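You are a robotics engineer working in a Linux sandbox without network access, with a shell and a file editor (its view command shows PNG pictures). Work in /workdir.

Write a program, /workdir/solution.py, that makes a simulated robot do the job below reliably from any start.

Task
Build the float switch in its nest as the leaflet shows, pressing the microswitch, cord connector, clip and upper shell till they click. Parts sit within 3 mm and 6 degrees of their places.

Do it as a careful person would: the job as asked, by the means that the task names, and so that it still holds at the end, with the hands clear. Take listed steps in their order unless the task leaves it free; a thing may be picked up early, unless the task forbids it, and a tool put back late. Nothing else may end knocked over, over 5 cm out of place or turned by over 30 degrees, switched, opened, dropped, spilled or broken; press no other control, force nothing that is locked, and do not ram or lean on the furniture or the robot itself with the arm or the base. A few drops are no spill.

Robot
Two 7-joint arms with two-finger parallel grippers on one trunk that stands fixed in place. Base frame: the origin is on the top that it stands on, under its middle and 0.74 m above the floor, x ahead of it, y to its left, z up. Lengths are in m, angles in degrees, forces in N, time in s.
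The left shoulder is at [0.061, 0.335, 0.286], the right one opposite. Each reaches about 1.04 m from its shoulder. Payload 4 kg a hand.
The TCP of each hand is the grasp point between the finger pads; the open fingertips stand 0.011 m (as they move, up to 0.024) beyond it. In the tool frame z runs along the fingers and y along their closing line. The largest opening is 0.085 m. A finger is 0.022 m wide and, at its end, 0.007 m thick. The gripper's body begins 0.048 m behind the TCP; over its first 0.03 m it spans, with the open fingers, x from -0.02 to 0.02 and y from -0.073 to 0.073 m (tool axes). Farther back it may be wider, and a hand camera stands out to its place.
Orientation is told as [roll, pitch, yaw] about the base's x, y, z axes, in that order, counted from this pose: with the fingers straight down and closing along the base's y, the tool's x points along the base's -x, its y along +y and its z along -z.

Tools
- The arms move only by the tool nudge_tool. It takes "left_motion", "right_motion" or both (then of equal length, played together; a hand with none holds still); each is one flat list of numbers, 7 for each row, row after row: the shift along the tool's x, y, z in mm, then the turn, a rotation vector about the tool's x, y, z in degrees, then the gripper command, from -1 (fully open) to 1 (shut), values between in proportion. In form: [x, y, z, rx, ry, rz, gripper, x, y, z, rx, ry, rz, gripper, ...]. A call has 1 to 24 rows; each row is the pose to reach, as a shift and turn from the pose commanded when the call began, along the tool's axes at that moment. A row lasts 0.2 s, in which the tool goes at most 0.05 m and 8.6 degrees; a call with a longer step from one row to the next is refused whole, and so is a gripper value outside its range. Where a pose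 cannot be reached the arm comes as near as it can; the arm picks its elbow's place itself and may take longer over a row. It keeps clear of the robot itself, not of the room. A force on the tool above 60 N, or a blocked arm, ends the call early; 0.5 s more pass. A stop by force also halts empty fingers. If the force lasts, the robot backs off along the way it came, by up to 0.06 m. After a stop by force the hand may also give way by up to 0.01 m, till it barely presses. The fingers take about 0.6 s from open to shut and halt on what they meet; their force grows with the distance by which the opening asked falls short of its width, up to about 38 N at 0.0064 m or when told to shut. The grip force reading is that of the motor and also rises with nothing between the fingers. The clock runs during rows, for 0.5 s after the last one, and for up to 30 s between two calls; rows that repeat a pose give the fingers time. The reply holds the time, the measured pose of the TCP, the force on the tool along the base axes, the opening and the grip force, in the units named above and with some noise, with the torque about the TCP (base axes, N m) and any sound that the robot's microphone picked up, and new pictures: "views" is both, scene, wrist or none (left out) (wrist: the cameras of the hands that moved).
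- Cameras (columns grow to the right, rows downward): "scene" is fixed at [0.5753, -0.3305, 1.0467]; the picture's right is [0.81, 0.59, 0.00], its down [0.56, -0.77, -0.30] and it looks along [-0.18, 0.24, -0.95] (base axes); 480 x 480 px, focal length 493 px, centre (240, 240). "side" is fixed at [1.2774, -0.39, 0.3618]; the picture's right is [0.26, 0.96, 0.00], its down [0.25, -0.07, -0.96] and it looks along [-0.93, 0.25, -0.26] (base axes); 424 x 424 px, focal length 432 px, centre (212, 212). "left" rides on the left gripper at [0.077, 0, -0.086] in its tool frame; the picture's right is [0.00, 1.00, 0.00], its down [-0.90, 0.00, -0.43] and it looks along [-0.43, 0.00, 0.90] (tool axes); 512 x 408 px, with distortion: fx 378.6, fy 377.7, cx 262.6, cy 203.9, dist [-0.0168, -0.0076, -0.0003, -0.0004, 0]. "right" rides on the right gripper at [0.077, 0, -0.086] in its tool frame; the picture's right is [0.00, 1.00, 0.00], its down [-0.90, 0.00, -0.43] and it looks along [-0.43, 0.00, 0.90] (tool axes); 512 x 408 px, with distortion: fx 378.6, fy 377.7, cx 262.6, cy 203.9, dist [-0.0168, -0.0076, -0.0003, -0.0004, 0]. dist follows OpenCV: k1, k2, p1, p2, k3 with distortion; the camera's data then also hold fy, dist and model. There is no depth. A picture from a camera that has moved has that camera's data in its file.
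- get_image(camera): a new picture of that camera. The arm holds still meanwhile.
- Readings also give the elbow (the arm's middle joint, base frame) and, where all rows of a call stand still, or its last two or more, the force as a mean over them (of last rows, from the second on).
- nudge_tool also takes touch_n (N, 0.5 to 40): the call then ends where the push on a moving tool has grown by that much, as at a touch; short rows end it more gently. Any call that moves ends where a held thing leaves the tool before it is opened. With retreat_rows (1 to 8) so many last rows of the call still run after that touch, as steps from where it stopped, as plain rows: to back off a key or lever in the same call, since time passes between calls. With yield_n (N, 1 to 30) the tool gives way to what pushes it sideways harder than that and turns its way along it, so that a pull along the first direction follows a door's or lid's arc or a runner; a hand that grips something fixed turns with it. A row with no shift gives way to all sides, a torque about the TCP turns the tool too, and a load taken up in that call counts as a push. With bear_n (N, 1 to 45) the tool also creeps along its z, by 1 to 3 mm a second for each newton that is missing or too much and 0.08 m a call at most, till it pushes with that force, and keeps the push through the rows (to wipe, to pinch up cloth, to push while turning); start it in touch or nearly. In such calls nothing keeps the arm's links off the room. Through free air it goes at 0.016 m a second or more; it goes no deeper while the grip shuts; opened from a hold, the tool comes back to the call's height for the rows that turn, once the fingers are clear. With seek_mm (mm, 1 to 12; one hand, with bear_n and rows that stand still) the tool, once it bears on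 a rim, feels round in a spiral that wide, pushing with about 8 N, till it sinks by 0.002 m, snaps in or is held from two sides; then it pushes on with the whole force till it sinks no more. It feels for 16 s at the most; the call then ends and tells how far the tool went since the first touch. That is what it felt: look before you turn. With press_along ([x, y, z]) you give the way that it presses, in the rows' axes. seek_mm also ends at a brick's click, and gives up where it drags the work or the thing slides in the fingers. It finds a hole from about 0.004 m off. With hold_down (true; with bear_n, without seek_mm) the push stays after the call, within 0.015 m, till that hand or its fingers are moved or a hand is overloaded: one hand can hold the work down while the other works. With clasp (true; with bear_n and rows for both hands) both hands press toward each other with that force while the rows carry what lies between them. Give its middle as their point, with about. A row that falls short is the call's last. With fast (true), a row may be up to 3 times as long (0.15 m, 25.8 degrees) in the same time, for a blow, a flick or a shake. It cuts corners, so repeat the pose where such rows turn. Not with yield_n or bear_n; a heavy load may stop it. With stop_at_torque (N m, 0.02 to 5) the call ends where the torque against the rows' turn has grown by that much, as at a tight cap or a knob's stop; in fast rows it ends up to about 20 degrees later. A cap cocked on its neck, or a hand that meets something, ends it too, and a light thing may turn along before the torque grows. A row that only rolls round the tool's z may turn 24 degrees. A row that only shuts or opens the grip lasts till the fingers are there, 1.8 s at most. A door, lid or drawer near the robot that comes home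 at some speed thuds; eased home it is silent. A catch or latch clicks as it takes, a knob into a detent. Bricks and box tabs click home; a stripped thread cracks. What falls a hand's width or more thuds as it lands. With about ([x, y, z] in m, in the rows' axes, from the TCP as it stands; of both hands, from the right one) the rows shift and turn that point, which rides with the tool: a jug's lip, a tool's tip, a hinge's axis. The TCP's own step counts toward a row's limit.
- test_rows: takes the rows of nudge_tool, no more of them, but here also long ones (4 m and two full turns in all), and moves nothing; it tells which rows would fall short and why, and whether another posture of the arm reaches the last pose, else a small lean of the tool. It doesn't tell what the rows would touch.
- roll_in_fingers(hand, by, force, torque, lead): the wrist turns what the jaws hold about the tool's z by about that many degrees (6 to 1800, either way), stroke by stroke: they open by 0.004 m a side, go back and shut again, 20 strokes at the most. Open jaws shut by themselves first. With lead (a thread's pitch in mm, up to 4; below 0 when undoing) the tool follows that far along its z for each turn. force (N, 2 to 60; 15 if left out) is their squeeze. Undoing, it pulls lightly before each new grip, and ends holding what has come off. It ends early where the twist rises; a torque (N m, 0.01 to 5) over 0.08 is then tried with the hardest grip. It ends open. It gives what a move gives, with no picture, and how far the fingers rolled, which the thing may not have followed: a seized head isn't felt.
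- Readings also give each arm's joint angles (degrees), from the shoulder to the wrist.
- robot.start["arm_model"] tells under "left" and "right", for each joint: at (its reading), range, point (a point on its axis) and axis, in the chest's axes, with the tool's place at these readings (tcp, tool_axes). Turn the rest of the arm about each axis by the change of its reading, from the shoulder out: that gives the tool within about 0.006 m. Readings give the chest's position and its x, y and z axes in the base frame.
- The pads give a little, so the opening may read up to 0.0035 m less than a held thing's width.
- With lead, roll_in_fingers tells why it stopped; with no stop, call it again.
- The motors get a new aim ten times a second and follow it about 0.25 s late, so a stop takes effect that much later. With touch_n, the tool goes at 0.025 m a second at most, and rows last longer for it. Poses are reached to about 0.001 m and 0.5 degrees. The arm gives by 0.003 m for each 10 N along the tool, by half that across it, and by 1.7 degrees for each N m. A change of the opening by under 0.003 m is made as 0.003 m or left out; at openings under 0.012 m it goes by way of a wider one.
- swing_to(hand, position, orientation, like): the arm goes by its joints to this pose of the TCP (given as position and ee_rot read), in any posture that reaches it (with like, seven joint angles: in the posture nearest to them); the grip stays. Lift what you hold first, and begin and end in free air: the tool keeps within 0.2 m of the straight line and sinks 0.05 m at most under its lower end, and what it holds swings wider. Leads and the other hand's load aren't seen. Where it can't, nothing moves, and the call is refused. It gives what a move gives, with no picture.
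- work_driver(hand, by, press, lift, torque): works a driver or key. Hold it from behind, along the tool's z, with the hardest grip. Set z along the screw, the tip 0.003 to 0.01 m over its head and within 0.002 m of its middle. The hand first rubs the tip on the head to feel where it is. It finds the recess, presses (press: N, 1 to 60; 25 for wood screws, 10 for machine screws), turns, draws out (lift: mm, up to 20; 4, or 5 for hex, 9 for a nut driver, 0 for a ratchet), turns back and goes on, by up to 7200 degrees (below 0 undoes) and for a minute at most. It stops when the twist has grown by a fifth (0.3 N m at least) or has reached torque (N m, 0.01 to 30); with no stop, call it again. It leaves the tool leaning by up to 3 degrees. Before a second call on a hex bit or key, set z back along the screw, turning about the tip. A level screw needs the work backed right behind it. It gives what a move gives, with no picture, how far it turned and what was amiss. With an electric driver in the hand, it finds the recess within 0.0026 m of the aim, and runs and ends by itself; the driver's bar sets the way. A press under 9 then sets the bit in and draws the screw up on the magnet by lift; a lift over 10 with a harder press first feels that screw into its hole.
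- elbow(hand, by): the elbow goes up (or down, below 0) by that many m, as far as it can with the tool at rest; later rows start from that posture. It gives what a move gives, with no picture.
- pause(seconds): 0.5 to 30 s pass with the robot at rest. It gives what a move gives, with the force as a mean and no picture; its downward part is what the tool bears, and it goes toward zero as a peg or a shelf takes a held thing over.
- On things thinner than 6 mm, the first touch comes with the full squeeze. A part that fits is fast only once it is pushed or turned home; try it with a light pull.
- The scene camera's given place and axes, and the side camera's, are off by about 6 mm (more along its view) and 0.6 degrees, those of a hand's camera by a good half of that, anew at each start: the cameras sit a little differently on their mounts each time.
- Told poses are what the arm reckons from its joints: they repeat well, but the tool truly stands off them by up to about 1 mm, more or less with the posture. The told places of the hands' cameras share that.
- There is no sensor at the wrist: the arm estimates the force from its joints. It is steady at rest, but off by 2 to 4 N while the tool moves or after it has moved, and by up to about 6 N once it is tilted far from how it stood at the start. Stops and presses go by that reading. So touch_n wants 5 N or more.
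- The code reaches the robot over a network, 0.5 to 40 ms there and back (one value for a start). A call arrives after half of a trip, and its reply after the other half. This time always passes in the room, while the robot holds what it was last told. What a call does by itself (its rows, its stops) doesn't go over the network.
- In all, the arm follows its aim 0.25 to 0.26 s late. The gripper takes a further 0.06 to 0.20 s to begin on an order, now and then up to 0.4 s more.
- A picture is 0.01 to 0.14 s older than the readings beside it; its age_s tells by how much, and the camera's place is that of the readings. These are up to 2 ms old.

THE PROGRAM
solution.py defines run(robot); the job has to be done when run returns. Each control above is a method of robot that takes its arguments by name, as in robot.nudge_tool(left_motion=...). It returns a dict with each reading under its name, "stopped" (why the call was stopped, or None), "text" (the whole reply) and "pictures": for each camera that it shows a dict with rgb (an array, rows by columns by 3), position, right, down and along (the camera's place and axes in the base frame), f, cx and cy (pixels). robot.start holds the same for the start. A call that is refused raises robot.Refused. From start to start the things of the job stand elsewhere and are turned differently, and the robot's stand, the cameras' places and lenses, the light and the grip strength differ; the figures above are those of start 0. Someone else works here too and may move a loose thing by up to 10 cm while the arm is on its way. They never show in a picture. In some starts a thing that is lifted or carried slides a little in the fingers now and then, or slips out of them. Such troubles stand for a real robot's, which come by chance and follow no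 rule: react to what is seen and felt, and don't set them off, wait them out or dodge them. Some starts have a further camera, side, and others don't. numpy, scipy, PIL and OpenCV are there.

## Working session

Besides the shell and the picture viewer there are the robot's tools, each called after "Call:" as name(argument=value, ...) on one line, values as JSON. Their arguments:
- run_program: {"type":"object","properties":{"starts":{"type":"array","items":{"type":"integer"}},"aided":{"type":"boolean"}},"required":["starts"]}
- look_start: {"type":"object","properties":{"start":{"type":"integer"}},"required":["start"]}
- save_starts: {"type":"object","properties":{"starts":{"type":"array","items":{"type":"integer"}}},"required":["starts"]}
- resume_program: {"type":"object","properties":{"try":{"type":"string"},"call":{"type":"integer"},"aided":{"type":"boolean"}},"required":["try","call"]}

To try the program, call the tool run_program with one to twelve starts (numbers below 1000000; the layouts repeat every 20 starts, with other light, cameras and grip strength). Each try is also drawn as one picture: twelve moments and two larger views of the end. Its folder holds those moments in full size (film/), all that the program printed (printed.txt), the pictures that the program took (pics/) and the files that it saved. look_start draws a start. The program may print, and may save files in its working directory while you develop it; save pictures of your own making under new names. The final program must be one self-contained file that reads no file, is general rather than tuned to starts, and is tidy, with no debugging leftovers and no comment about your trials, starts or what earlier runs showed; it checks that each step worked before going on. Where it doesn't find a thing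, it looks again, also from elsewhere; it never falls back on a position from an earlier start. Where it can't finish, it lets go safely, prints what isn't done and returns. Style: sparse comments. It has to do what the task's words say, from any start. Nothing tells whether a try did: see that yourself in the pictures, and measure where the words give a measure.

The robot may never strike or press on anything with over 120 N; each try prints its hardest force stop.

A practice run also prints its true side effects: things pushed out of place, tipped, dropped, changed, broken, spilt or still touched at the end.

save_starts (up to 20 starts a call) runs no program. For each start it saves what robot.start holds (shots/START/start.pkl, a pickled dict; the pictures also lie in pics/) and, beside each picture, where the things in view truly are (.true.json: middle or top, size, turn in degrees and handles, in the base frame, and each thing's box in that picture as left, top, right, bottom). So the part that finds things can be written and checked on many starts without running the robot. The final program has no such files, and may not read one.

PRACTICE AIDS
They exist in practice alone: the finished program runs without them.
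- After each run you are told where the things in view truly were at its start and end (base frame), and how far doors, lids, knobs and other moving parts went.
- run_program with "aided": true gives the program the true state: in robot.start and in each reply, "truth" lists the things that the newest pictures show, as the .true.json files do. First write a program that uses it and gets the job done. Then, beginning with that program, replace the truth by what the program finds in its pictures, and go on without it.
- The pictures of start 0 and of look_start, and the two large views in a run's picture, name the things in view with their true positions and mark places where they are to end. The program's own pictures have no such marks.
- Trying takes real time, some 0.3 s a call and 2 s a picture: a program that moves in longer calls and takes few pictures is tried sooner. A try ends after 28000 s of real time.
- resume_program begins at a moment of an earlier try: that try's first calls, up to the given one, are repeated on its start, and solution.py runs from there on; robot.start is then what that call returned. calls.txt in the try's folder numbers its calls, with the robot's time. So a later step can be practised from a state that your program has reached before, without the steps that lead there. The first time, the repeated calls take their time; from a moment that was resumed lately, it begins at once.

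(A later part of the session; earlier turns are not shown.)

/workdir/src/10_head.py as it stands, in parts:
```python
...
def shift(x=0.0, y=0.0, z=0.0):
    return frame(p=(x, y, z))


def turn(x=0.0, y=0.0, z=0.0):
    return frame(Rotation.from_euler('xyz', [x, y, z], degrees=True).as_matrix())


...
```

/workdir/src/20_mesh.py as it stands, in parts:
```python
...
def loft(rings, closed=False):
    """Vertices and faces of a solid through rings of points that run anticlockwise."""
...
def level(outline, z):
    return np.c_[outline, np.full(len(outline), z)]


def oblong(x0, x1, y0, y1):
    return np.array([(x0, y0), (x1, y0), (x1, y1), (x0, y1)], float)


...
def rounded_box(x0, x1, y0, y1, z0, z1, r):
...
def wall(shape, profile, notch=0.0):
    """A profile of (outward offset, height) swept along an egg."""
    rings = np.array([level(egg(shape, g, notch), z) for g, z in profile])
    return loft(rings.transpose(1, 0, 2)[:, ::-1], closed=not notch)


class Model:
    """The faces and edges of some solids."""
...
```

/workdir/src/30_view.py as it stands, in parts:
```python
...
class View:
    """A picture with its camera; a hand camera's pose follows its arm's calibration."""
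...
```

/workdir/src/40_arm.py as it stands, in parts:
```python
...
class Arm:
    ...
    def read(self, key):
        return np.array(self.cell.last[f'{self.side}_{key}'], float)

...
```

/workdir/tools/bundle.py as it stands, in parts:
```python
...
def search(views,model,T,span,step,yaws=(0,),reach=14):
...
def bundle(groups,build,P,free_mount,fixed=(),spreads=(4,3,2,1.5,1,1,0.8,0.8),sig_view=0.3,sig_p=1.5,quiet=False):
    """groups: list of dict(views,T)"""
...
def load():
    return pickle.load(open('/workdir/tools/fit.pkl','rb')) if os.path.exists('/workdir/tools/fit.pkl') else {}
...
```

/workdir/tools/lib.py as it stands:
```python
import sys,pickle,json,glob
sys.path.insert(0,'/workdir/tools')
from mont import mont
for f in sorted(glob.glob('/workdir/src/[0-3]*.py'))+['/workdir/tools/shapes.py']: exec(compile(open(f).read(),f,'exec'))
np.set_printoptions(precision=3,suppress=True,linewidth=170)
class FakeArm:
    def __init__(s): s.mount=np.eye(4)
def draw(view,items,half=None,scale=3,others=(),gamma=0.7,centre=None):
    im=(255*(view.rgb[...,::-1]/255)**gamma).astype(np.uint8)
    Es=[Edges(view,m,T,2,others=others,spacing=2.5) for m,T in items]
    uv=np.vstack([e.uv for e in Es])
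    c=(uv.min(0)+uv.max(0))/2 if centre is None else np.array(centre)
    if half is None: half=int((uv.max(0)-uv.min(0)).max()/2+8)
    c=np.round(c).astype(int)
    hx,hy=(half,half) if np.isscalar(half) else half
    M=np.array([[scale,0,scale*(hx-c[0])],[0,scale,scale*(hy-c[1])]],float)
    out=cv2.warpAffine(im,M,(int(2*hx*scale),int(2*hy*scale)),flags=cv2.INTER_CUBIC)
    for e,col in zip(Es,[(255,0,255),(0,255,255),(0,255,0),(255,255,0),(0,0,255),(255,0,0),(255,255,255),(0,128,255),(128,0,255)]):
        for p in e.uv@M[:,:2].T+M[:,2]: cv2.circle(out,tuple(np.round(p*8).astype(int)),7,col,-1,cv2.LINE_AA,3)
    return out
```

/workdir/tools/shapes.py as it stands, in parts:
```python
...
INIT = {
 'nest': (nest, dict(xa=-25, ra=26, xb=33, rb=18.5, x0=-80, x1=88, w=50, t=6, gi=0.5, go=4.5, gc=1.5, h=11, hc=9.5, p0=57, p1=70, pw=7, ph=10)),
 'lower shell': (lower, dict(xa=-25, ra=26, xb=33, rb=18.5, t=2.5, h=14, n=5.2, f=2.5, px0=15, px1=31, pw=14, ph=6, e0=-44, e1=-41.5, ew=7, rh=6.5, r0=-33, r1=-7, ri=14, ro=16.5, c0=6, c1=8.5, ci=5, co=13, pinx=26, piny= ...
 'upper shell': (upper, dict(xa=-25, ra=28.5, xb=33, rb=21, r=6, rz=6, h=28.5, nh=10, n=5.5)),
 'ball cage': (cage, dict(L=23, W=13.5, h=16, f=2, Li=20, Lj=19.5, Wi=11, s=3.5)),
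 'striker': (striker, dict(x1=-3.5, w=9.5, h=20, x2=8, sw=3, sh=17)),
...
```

View /workdir/view/a.png

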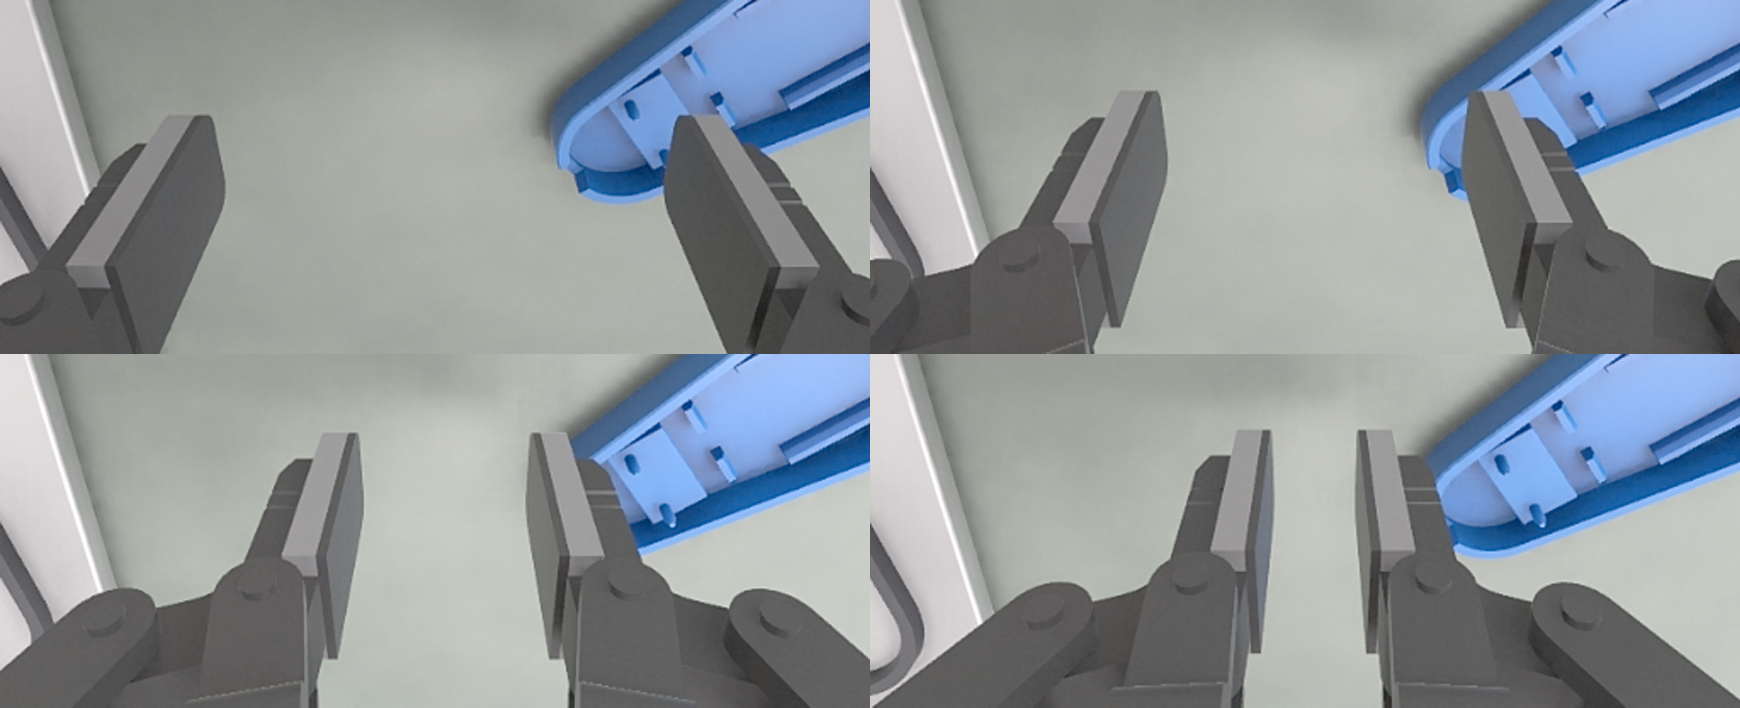

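View /workdir/view/b.png

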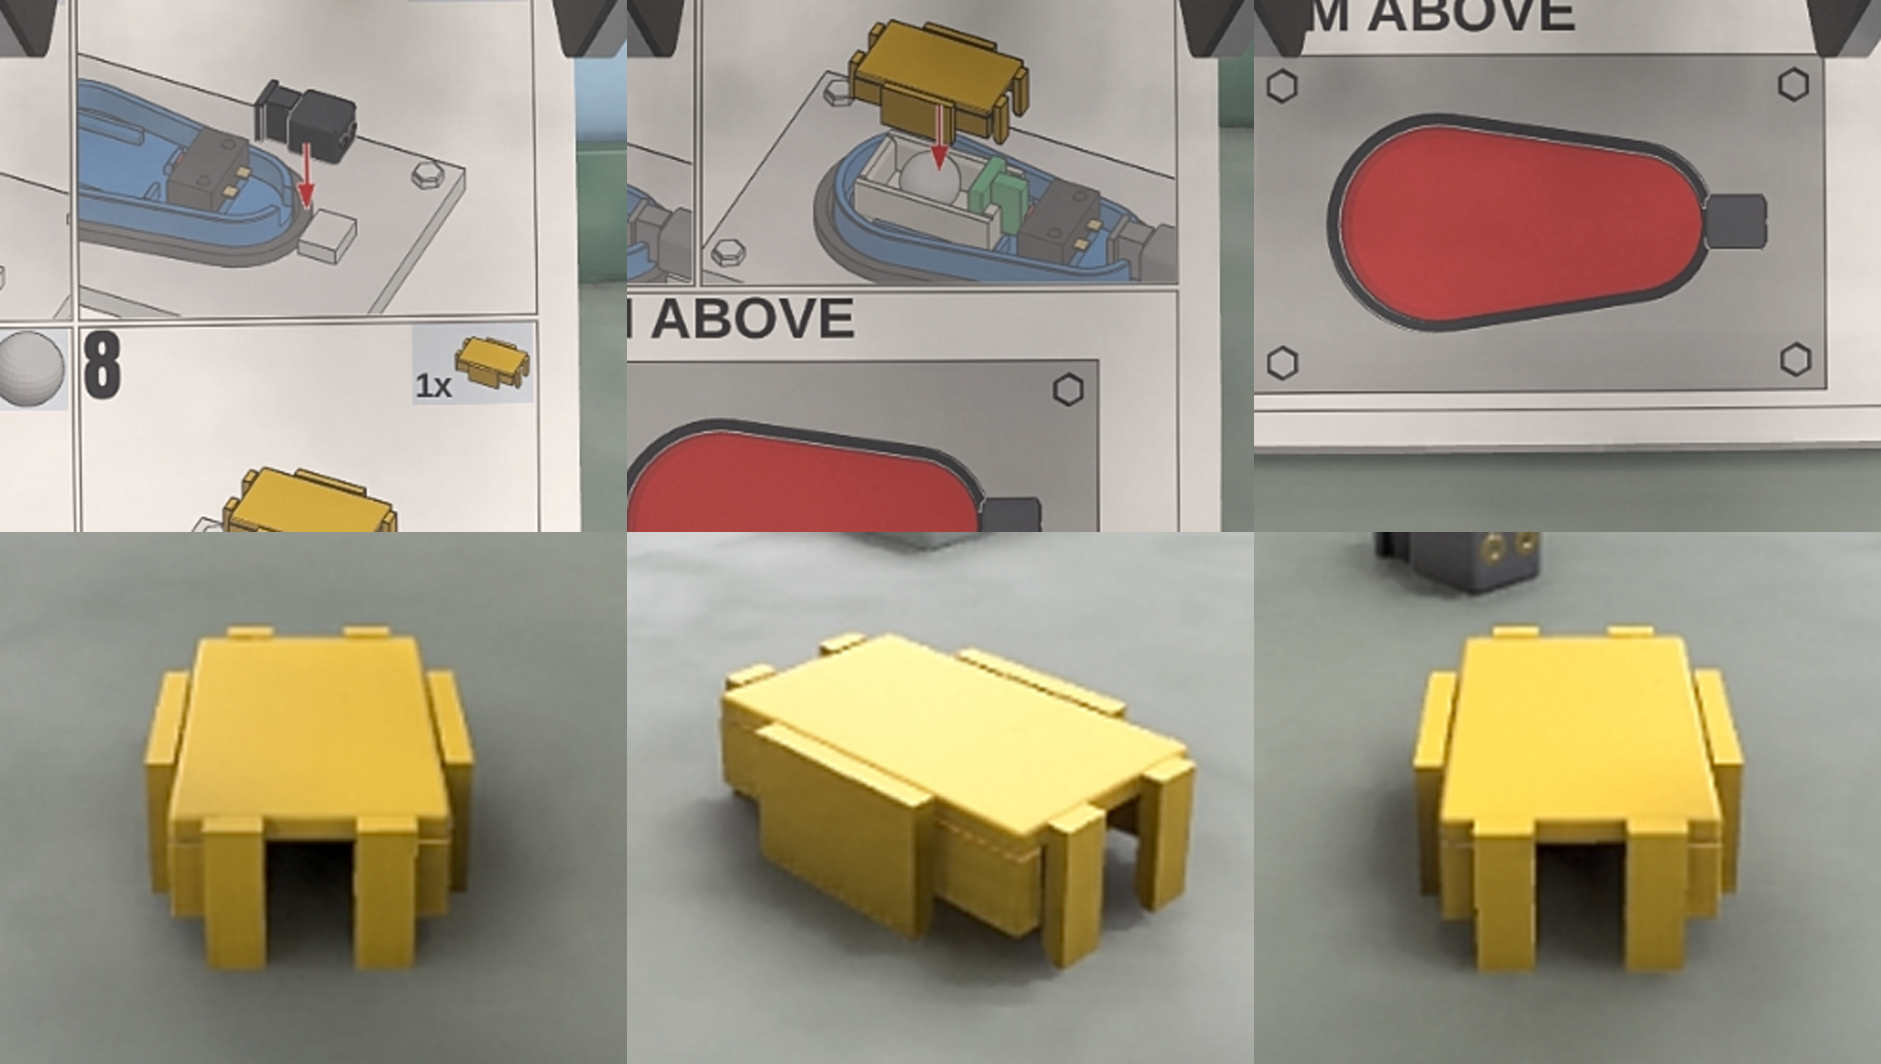

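```bash
cd /workdir; cat >> tools/shapes.py <<'E'
def prism_x(x0, x1, prof):
    prof = np.array(prof, float)
    if (prof[:, 0] * np.roll(prof[:, 1], -1) - prof[:, 1] * np.roll(prof[:, 0], -1)).sum() < 0: prof = prof[::-1]
    return loft([np.c_[np.full(len(prof), x), prof] for x in (x0, x1)])
def cage(p):
    L, W, h, f = p['L'], p['W'], p['h'], p['f']
    out = [box(-L, L, -W, W, 0, f)]
    out += [loft([level(oblong(-L, -x, -p['Wt'], p['Wt']), z) for x, z in ((p['Li'], f), (p['Li'], p['hc']), (p['Lt'], h))])]
    for k in (-1, 1):
        out += [loft([level(oblong(-L, L, *sorted((k * y, k * W))), z) for y, z in ((p['Wi'], f), (p['Wi'], p['hc']), (p['Wt'], h))]),
                loft([level(oblong(p['Lj'], L, *sorted((k * y, k * p['Wi']))), z) for y, z in ((p['s'], f), (p['s'], p['hc']), (p['st'], h))])]
    return out
INIT['ball cage'] = (cage, dict(L=23, W=13.5, h=16, f=2.5, Li=19.5, Lt=20.6, Lj=19.4, Wi=10, Wt=11.1, s=3.6, st=4.5, hc=14.2))
def clip(p):
    out = [box(-p['L'], p['L'], -p['W'], p['W'], p['z0'], p['h'])]
    for k in (-1, 1):
        out += [box(-p['tl'], p['tl'], k * p['ti'], k * p['to'], 0, p['th']), box(-p['L'], p['L'], k * (p['W'] - 3), k * p['W'], p['sz'], p['z0'])]
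        for j in (-1, 1):
            out += [box(*sorted((j * p['li'], j * p['lo'])), k * p['yi'], k * p['yo'], 0, p['th'])]
    return out
INIT['cage clip'] = (clip, dict(L=23, W=13.4, z0=13.5, h=15.8, tl=12, ti=13.9, to=16.6, th=16, sz=5, li=23.3, lo=26, yi=4.5, yo=10))
def striker(p):
    return [box(p['x0'], p['x1'], -p['w'], p['w'], p['z'], p['h']), box(p['x1'], 7.8, -p['sw'], p['sw'], p['z'], p['h'])]
INIT['striker'] = (striker, dict(x0=-7.5, x1=-2.7, w=9.1, h=19.6, sw=3, z=0.2))
def connector(p):
    return [rounded_box(p['x2'], 15, -p['w'], p['w'], 0, p['h'], p['r']), box(p['x1'], p['x2'] + 0.5, -p['nw'], p['nw'], 0, p['nh']),
            box(p['x0'], p['x1'], -p['fw'], p['fw'], 0, p['fh'])]
INIT['cord connector'] = (connector, dict(x0=-13.9, x1=-11.5, x2=-1.5, w=8, h=16, r=1.5, nw=4.2, nh=15.8, fw=6.4, fh=15.8))
def nest(p):
    s = (p['xa'], p['ra'], p['xb'], p['rb'])
    return [box(p['x0'], p['x1'], -p['w'], p['w'], p['z'], p['t']),
           wall(s, [(p['gi'], p['t2']), (p['go'], p['t2']), (p['go'], p['h']), (p['gc'], p['h']), (p['gi'], p['hc'])]),
           box(p['p0'], p['p1'], -p['pw'], p['pw'], p['t2'], p['ph'])]
INIT['nest'] = (nest, dict(xa=-25, ra=26.5, xb=33, rb=18, x0=-79.4, x1=89.5, w=49.5, t=7.4, t2=7.8, z=0.2, gi=0.6, go=6, gc=2, h=12.6, hc=11, p0=58.1, p1=70.8, pw=7.75, ph=13.4))
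E
cat > /tmp/t.py <<'E'
exec(open('/workdir/tools/bundle.py').read())
log=pickle.load(open('runs/005_start0/log.pkl','rb')); log9=pickle.load(open('runs/006_start9/log.pkl','rb'))
F=load(); A=FakeArm(); A.mount=F['mount0']@shift(z=0.0004); B=FakeArm()
TR={t['name']:t for t in log[0][2]['truth']}
def group(name,P):
    V=[View(o['pictures']['right'],A) for n,t,o in log if n==name]
    T=shift(*TR[name]['centre'][:2])@turn(z=TR[name]['yaw']) if name!='nest' else shift(0.453,-0.0997)
    return dict(views=V,T=search(V,Model(INIT[name][0](P)),T,3,0.25,yaws=(-1,0,1)))
sp=(2,2,1.5,1.5,1,1,1,0.8,0.8)
build,P=INIT['ball cage']; P=dict(P); g=group('ball cage',P)
m0=A.mount.copy()
P=bundle([g],build,P,True,fixed=('L','W','h'),spreads=sp,sig_p=1)
F['ball cage']=P
build,P=INIT['lower shell']; P=dict(F['lower shell']); P.update(h=13,f=3,ph=9,rh=8,pz=17); g=group('lower shell',P)
m1=A.mount.copy()
P=bundle([g],build,P,True,fixed=('xa','h','f','ph','rh','xb'),spreads=sp,sig_p=1)
print(m0[:3,3]*1000)
E
time python3 /tmp/t.py
```

```text
rms 0.194 f=2.19(0.07) Li=19.50(0.05) Lt=20.60(0.04) Lj=19.40(0.04) Wi=10.01(0.02) Wt=11.09(0.02) s=3.59(0.04) st=4.71(0.07) hc=14.32(0.13)
  pose [259.975 -37.256   0.   ] 13.03 view dev sd [0.171 0.162 0.12  0.01  0.006 0.005] mean [-0.     0.     0.031  0.001 -0.002  0.   ]
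  mount [-0.634 -3.094 -3.79 ] [0.013 0.132 0.092]
rms 0.198 ra=26.45(0.04) rb=17.92(0.05) t=2.95(0.02) n=4.97(0.06) px0=15.28(0.06) px1=31.12(0.07) pw=12.89(0.04) e0=-44.60(0.06) e1=-41.49(0.07) ew=8.04(0.07) r0=-33.06(0.09) r1=-6.93(0.08) ri=14.08(0.04) ro=17.09(0.03) c0=5.68(0.07) c1=8.60(0.07) ci=5.03(0.09) co=13.04(0.08) pinx=26.14(0.08) piny=9.54(0.06) pr=1.35(0.04) pz=16.46(0.33)
  pose [149.522  67.469   0.   ] -81.05 view dev sd [0.083 0.154 0.102 0.006 0.005 0.008] mean [-0.    -0.     0.005  0.004  0.003 -0.   ]
  mount [-0.945 -3.76  -3.606] [-0.112  0.251 -0.066]
[-0.872 -3.765 -2.749]
real	0m4.252s
user	0m6.629s
sys	0m0.325s
```

```bash
cd /workdir; ls -la . src tools runs; cat src/10_head.py src/20_mesh.py src/30_view.py
```

```text
.:
total 52
drwxr-xr-x  9 agent agent  4096 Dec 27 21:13 .
drwxr-xr-x 22 root  root   4096 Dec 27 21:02 ..
drwxr-xr-x  2 agent agent  4096 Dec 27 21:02 pics
drwxr-xr-x  8 agent agent  4096 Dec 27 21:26 runs
drwxr-xr-x 21 agent agent  4096 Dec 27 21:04 shots
-rw-r--r--  1 agent agent 14230 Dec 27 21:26 solution.py
drwxr-xr-x  2 agent agent  4096 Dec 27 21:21 src
drwxr-xr-x  3 agent agent  4096 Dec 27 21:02 start0
drwxr-xr-x  2 agent agent  4096 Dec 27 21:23 tools
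drwxr-xr-x  2 agent agent  4096 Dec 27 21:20 view

runs:
total 32
drwxr-xr-x 8 agent agent 4096 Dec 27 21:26 .
drwxr-xr-x 9 agent agent 4096 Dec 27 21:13 ..
drwxr-xr-x 4 agent agent 4096 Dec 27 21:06 002_start0
drwxr-xr-x 4 agent agent 4096 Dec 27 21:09 003_start0
drwxr-xr-x 4 agent agent 4096 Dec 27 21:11 004_start0
drwxr-xr-x 4 agent agent 4096 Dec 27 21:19 005_start0
drwxr-xr-x 4 agent agent 4096 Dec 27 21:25 006_start9
drwxr-xr-x 4 agent agent 4096 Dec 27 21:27 007_start9

src:
total 40
drwxr-xr-x 2 agent agent  4096 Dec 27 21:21 .
drwxr-xr-x 9 agent agent  4096 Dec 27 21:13 ..
-rw-r--r-- 1 agent agent  1530 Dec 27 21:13 10_head.py
-rw-r--r-- 1 agent agent  4809 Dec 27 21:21 20_mesh.py
-rw-r--r-- 1 agent agent  5588 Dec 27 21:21 30_view.py
-rw-r--r-- 1 agent agent 10469 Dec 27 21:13 40_arm.py

tools:
total 56
drwxr-xr-x 2 agent agent 4096 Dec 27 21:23 .
drwxr-xr-x 9 agent agent 4096 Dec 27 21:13 ..
-rw-r--r-- 1 agent agent 1893 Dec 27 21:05 base.py
-rw-r--r-- 1 agent agent 3583 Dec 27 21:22 bundle.py
-rw-r--r-- 1 agent agent  795 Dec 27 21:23 cellstub.py
-rw-r--r-- 1 agent agent 2384 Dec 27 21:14 collect.py
-rw-r--r-- 1 agent agent  817 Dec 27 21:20 crop.py
-rw-r--r-- 1 agent agent 8070 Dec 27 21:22 fit.pkl
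-rw-r--r-- 1 agent agent 1829 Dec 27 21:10 kin.py
-rw-r--r-- 1 agent agent 1200 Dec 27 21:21 lib.py
-rw-r--r-- 1 agent agent  832 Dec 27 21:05 mont.py
-rw-r--r-- 1 agent agent 6320 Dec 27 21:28 shapes.py
"""Builds the float switch in its nest, in the leaflet's order.

Parts are found by colour, measured by fitting edge models to the hand cameras'
pictures, measured again in the fingers, set in and, where they snap, pressed
till the microphone reports the click.
"""
import itertools
import math

import cv2
import numpy as np
from scipy import ndimage
from scipy.spatial.transform import Rotation

MM = 0.001
UP = np.array([0.0, 0.0, 1.0])


class Trouble(Exception):
    """A step went wrong in a way that another attempt may mend."""


# ---------------------------------------------------------------- geometry

def frame(R=np.eye(3), p=(0, 0, 0)):
    T = np.eye(4)
    T[:3, :3], T[:3, 3] = R, p
    return T


def shift(x=0.0, y=0.0, z=0.0):
    return frame(p=(x, y, z))


def turn(x=0.0, y=0.0, z=0.0):
    return frame(Rotation.from_euler('xyz', [x, y, z], degrees=True).as_matrix())


def inv(T):
    return frame(T[:3, :3].T, -T[:3, :3].T @ T[:3, 3])


def apply(T, pts):
    return np.asarray(pts) @ T[:3, :3].T + T[:3, 3]


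def twist(v):
    return frame(Rotation.from_rotvec(v[3:]).as_matrix(), v[:3])


def rotvec(T):
    return Rotation.from_matrix(T[:3, :3]).as_rotvec(degrees=True)


def heading(T):
    return math.degrees(math.atan2(T[1, 0], T[0, 0]))


def lean(T):
    return math.degrees(math.acos(np.clip(T[2, 2], -1, 1)))


def wrap(a):
    return (a + 180) % 360 - 180


def unit(v):
    return v / np.maximum(np.linalg.norm(v, axis=-1, keepdims=True), 1e-12)


DOWN = frame(np.diag([-1.0, 1.0, -1.0]))

# ---------------------------------------------------------------- shapes (mm)

def loft(rings, closed=False):
    """Vertices and faces of a solid through rings of points that run anticlockwise."""
    rings = np.asarray(rings, float)
    m, n = rings.shape[:2]
    faces = [[k * n + i, k * n + (i + 1) % n, (k + 1) % m * n + (i + 1) % n, (k + 1) % m * n + i]
             for k in range(m if closed else m - 1) for i in range(n)]
    if not closed:
        faces += [list(range(n))[::-1], list(range((m - 1) * n, m * n))]
    return rings.reshape(-1, 3), faces


def level(outline, z):
    return np.c_[outline, np.full(len(outline), z)]


def oblong(x0, x1, y0, y1):
    return np.array([(x0, y0), (x1, y0), (x1, y1), (x0, y1)], float)


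def box(x0, x1, y0, y1, z0, z1):
    outline = oblong(x0, x1, *sorted((y0, y1)))
    return loft([level(outline, z0), level(outline, z1)])


def circle(x, y, r, n=16):
    a = np.arange(n) * 2 * np.pi / n
    return np.c_[x + r * np.cos(a), y + r * np.sin(a)]


def rounded_box(x0, x1, y0, y1, z0, z1, r):
    a = np.radians(np.arange(4) * 30)
    corners = oblong(x0 + r, x1 - r, y0 + r, y1 - r)

    def outline(s):
        return np.vstack([c + s * np.c_[np.cos(a + (k + 2) * np.pi / 2), np.sin(a + (k + 2) * np.pi / 2)]
                          for k, c in enumerate(corners)])
    return loft([level(outline(max(r * np.sin(t), 0.01)), z0 + r - r * np.cos(t)) for t in a]
                + [level(outline(max(r * np.cos(t), 0.01)), z1 - r + r * np.sin(t)) for t in a])


def egg(shape, grow=0.0, notch=0.0):
    """Outline round two circles, from the narrow end; with a notch it is left open there."""
    xa, ra, xb, rb = shape
    flank = math.acos((ra - rb) / (xb - xa))
    ra, rb = ra + grow, rb + grow
    small = np.linspace(math.asin(notch / rb) if notch else flank / 15, flank, 8)
    large = np.linspace(flank, 2 * np.pi - flank, 25)
    upper = np.c_[xb + rb * np.cos(small), rb * np.sin(small)]
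    return np.vstack([upper, np.c_[xa + ra * np.cos(large), ra * np.sin(large)], upper[::-1] * [1, -1]])


def wall(shape, profile, notch=0.0):
    """A profile of (outward offset, height) swept along an egg."""
    rings = np.array([level(egg(shape, g, notch), z) for g, z in profile])
    return loft(rings.transpose(1, 0, 2)[:, ::-1], closed=not notch)


class Model:
    """The faces and edges of some solids."""

    def __init__(self, solids):
        vertices, triangles, edges, normals = [], [], [], []
        for v, faces in solids:
            first, sides = sum(map(len, vertices)), {}
            vertices.append(v * MM)
            for f in faces:
                normal = unit(np.cross(v[f], np.roll(v[f], -1, axis=0)).sum(0))
                triangles += [(first + f[0], first + a, first + b) for a, b in zip(f[1:], f[2:])]
                for a, b in zip(f, f[1:] + f[:1]):
                    sides.setdefault((first + min(a, b), first + max(a, b)), []).append(normal)
            edges += list(sides)
            normals += list(sides.values())
        self.vertices, self.triangles = np.vstack(vertices), np.array(triangles)
        self.edges, self.normals = np.array(edges), np.array(normals)
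        self.sharp = (self.normals[:, 0] * self.normals[:, 1]).sum(1) < 0.8
        self.low, self.high = self.vertices.min(0), self.vertices.max(0)
        self.middle = (self.low + self.high) / 2

    def faces(self, T):
        return apply(T, self.vertices)[self.triangles]

    def samples(self, eye, spacing):
        """Edge numbers and shares along them for the creases and outlines that face the eye."""
        a, b = self.vertices[self.edges.T]
        front = np.einsum('eki,ei->ek', self.normals, eye - a) > 0
        live = np.flatnonzero((front[:, 0] != front[:, 1]) | (self.sharp & front.all(1)))
        seen = np.linalg.norm(np.cross(b - a, unit(eye - a))[live], axis=1)
        counts = np.round(seen / spacing + 0.1).astype(int)
        index = np.repeat(live, counts)
        share = np.concatenate([(np.arange(n) + 0.5) / n for n in counts] + [[]])
        return index, share

    def points(self, index, share):
        a, b = self.vertices[self.edges[index].T]
        return a + share[:, None] * (b - a), unit(b - a)


def hidden(eye, pts, faces, slack=0.0004):
    """Which points have a face between them and the eye."""
    a, b, c = (faces - eye).transpose(1, 0, 2)
    normal = np.cross(b - a, c - a)
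    offset = (normal * a).sum(1)
    near = offset < 0
    a, b, c, normal, offset = (x[near] for x in (a, b, c, normal, offset))
    reach = np.linalg.norm(pts - eye, axis=1)
    rays = (pts - eye) / reach[:, None]
    inside = (rays @ np.cross(a, b).T < 0) & (rays @ np.cross(b, c).T < 0) & (rays @ np.cross(c, a).T < 0)
    return (inside & ((rays @ normal.T) * (reach - slack)[:, None] < offset)).any(1)

# ---------------------------------------------------------------- pictures

class View:
    """A picture with its camera; a hand camera's pose follows its arm's calibration."""

    def __init__(self, picture, arm=None):
        axes = np.array([picture['right'], picture['down'], picture['along']], float).T
        self.told = frame(Rotation.from_matrix(axes).as_matrix(), picture['position'])
        self.arm = arm
        self.f = np.array([picture['f'], picture.get('fy', picture['f'])], float)
        self.c = np.array([picture['cx'], picture['cy']], float) - (0 if arm else 0.5)
        self.dist = np.array(picture.get('dist', np.zeros(5)), float)
        self.rgb = np.asarray(picture['rgb'])[..., :3].astype(np.float32)
        self.size = np.array(self.rgb.shape[1::-1])
        light = self.rgb.mean(2)
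        r, g, b = self.rgb.transpose(2, 0, 1) / (light + 25)
        tint = cv2.GaussianBlur(np.dstack([r - g, (r + g) / 2 - b]), (0, 0), 0.9)
        shade = cv2.GaussianBlur(2 * np.sqrt((light + 25) / 130), (0, 0), 0.6)
        self.features = np.dstack([shade, 1.3 * tint[..., 0], 0.9 * tint[..., 1]])
        self.fingers = np.zeros((0, 3, 3))

    @property
    def pose(self):
        return self.told @ self.arm.mount if self.arm else self.told

    def pixels(self, cam):
        x, y = (cam[..., :2] / np.maximum(cam[..., 2:], 0.01)).T
        k1, k2, p1, p2, k3 = self.dist
        r2 = np.minimum(x * x + y * y, 1.5)
        s = 1 + r2 * (k1 + r2 * (k2 + r2 * k3))
        bent = np.array([x * s + 2 * p1 * x * y + p2 * (r2 + 2 * x * x), y * s + p1 * (r2 + 2 * y * y) + 2 * p2 * x * y])
        return bent.T * self.f + self.c

    def project(self, pts):
        return self.pixels(apply(inv(self.pose), pts))

    def ground(self, uv, z=0.0):
        """Where the rays through pixels meet a level plane."""
        K = np.array([[self.f[0], 0, self.c[0]], [0, self.f[1], self.c[1]], [0, 0, 1]])
        xy = cv2.undistortPoints(np.array(uv, float).reshape(-1, 1, 2), K, self.dist)[:, 0]
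        T = self.pose
        rays = np.c_[xy, np.ones(len(xy))] @ T[:3, :3].T
        return (T[:3, 3] + rays * ((z - T[2, 3]) / np.minimum(rays[:, 2:], -0.01))).reshape(*np.shape(uv)[:-1], 3)

    def inside(self, uv, margin=0):
        return np.all((uv >= margin) & (uv <= self.size - 1 - margin), axis=-1)

    def sample(self, image, uv):
        flat = uv.reshape(-1, uv.shape[-2], 2).astype(np.float32)
        out = cv2.remap(image, flat[..., 0], flat[..., 1], cv2.INTER_LINEAR, borderMode=cv2.BORDER_REPLICATE)
        return out.reshape(uv.shape[:-1] + image.shape[2:])


class Edges:
    """A model's visible edge points in one view, with the picture's contrast across each."""
    STEP = 0.5

    def __init__(self, view, model, T, reach, others=(), spacing=3.5):
        self.view, self.reach = view, reach
        eye = view.pose[:3, 3]
        local_eye = apply(inv(T), eye)
        self.scale = np.linalg.norm(local_eye - model.middle) / view.f[0]
        index, share = model.samples(local_eye, spacing * self.scale)
        local, along = model.points(index, share)
        pts = apply(T, local)
        uv = view.project(pts)
        tangent = unit(view.project(apply(T, local + 1e-4 * along)) - uv)
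        normal = tangent[:, ::-1] * [1, -1]
        keep = view.inside(uv, 4) & ~hidden(eye, pts, model.faces(T))
        cover = np.vstack([view.fingers, *others])
        if len(cover) and keep.any():
            across = normal @ view.pose[:3, :2].T * 2.5 * self.scale
            lifted = pts + unit(eye - pts) * 0.001
            keep &= ~(hidden(eye, lifted + across, cover) | hidden(eye, lifted - across, cover))
        self.index, self.share, self.local = index[keep], share[keep], local[keep]
        self.uv, self.normal, tangent = uv[keep], normal[keep], tangent[keep]
        self.offsets = np.arange(-reach - 1, reach + 1.01, self.STEP)
        self.contrast = np.zeros((len(self.uv), len(self.offsets)))
        if len(self.uv):
            spots = self.uv[:, None] + self.offsets[None, :, None] * self.normal[:, None]
            profile = np.mean([view.sample(view.features, spots + k * tangent[:, None])
                               for k in (-1.5, -0.5, 0.5, 1.5)], axis=0)
            self.contrast[:, 1:-1] = np.linalg.norm(profile[:, 2:] - profile[:, :-2], axis=2)

    def moved(self, T, camera=None):
        """How far each point lies along its normal at another pose, in pixels."""
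        camera = self.view.pose if camera is None else camera
        return ((self.view.pixels(apply(inv(camera) @ T, self.local)) - self.uv) * self.normal).sum(1)

    def support(self, d):
        """The saturated contrast at offsets d (the last axis runs over the points)."""
        k = np.clip(np.round((d - self.offsets[0]) / self.STEP).astype(int), 0, len(self.offsets) - 1)
        c = self.contrast[np.arange(len(self.uv)), k]
        return c / (c + 0.06)

    def match(self, d, spread):
        """The likeliest contrast peak near offsets d, and its weight."""
        c = self.contrast
        peak = np.zeros(c.shape, bool)
        peak[:, 2:-2] = (c[:, 2:-2] >= c[:, 1:-3]) & (c[:, 2:-2] > c[:, 3:-1])
        merit = peak * c / (c + 0.1) * np.exp(-0.5 * ((self.offsets - d[:, None]) / spread) ** 2)
        k = np.clip(merit.argmax(1), 1, c.shape[1] - 2)
        i = np.arange(len(c))
        a, b, e = c[i, k - 1], c[i, k], c[i, k + 1]
        fine = np.clip(0.5 * (a - e) / np.minimum(a - 2 * b + e, -1e-6), -0.5, 0.5)
        return self.offsets[k] + fine * self.STEP, (merit[i, k] > 0) * b ** 2 / (b ** 2 + 0.04 ** 2)
```

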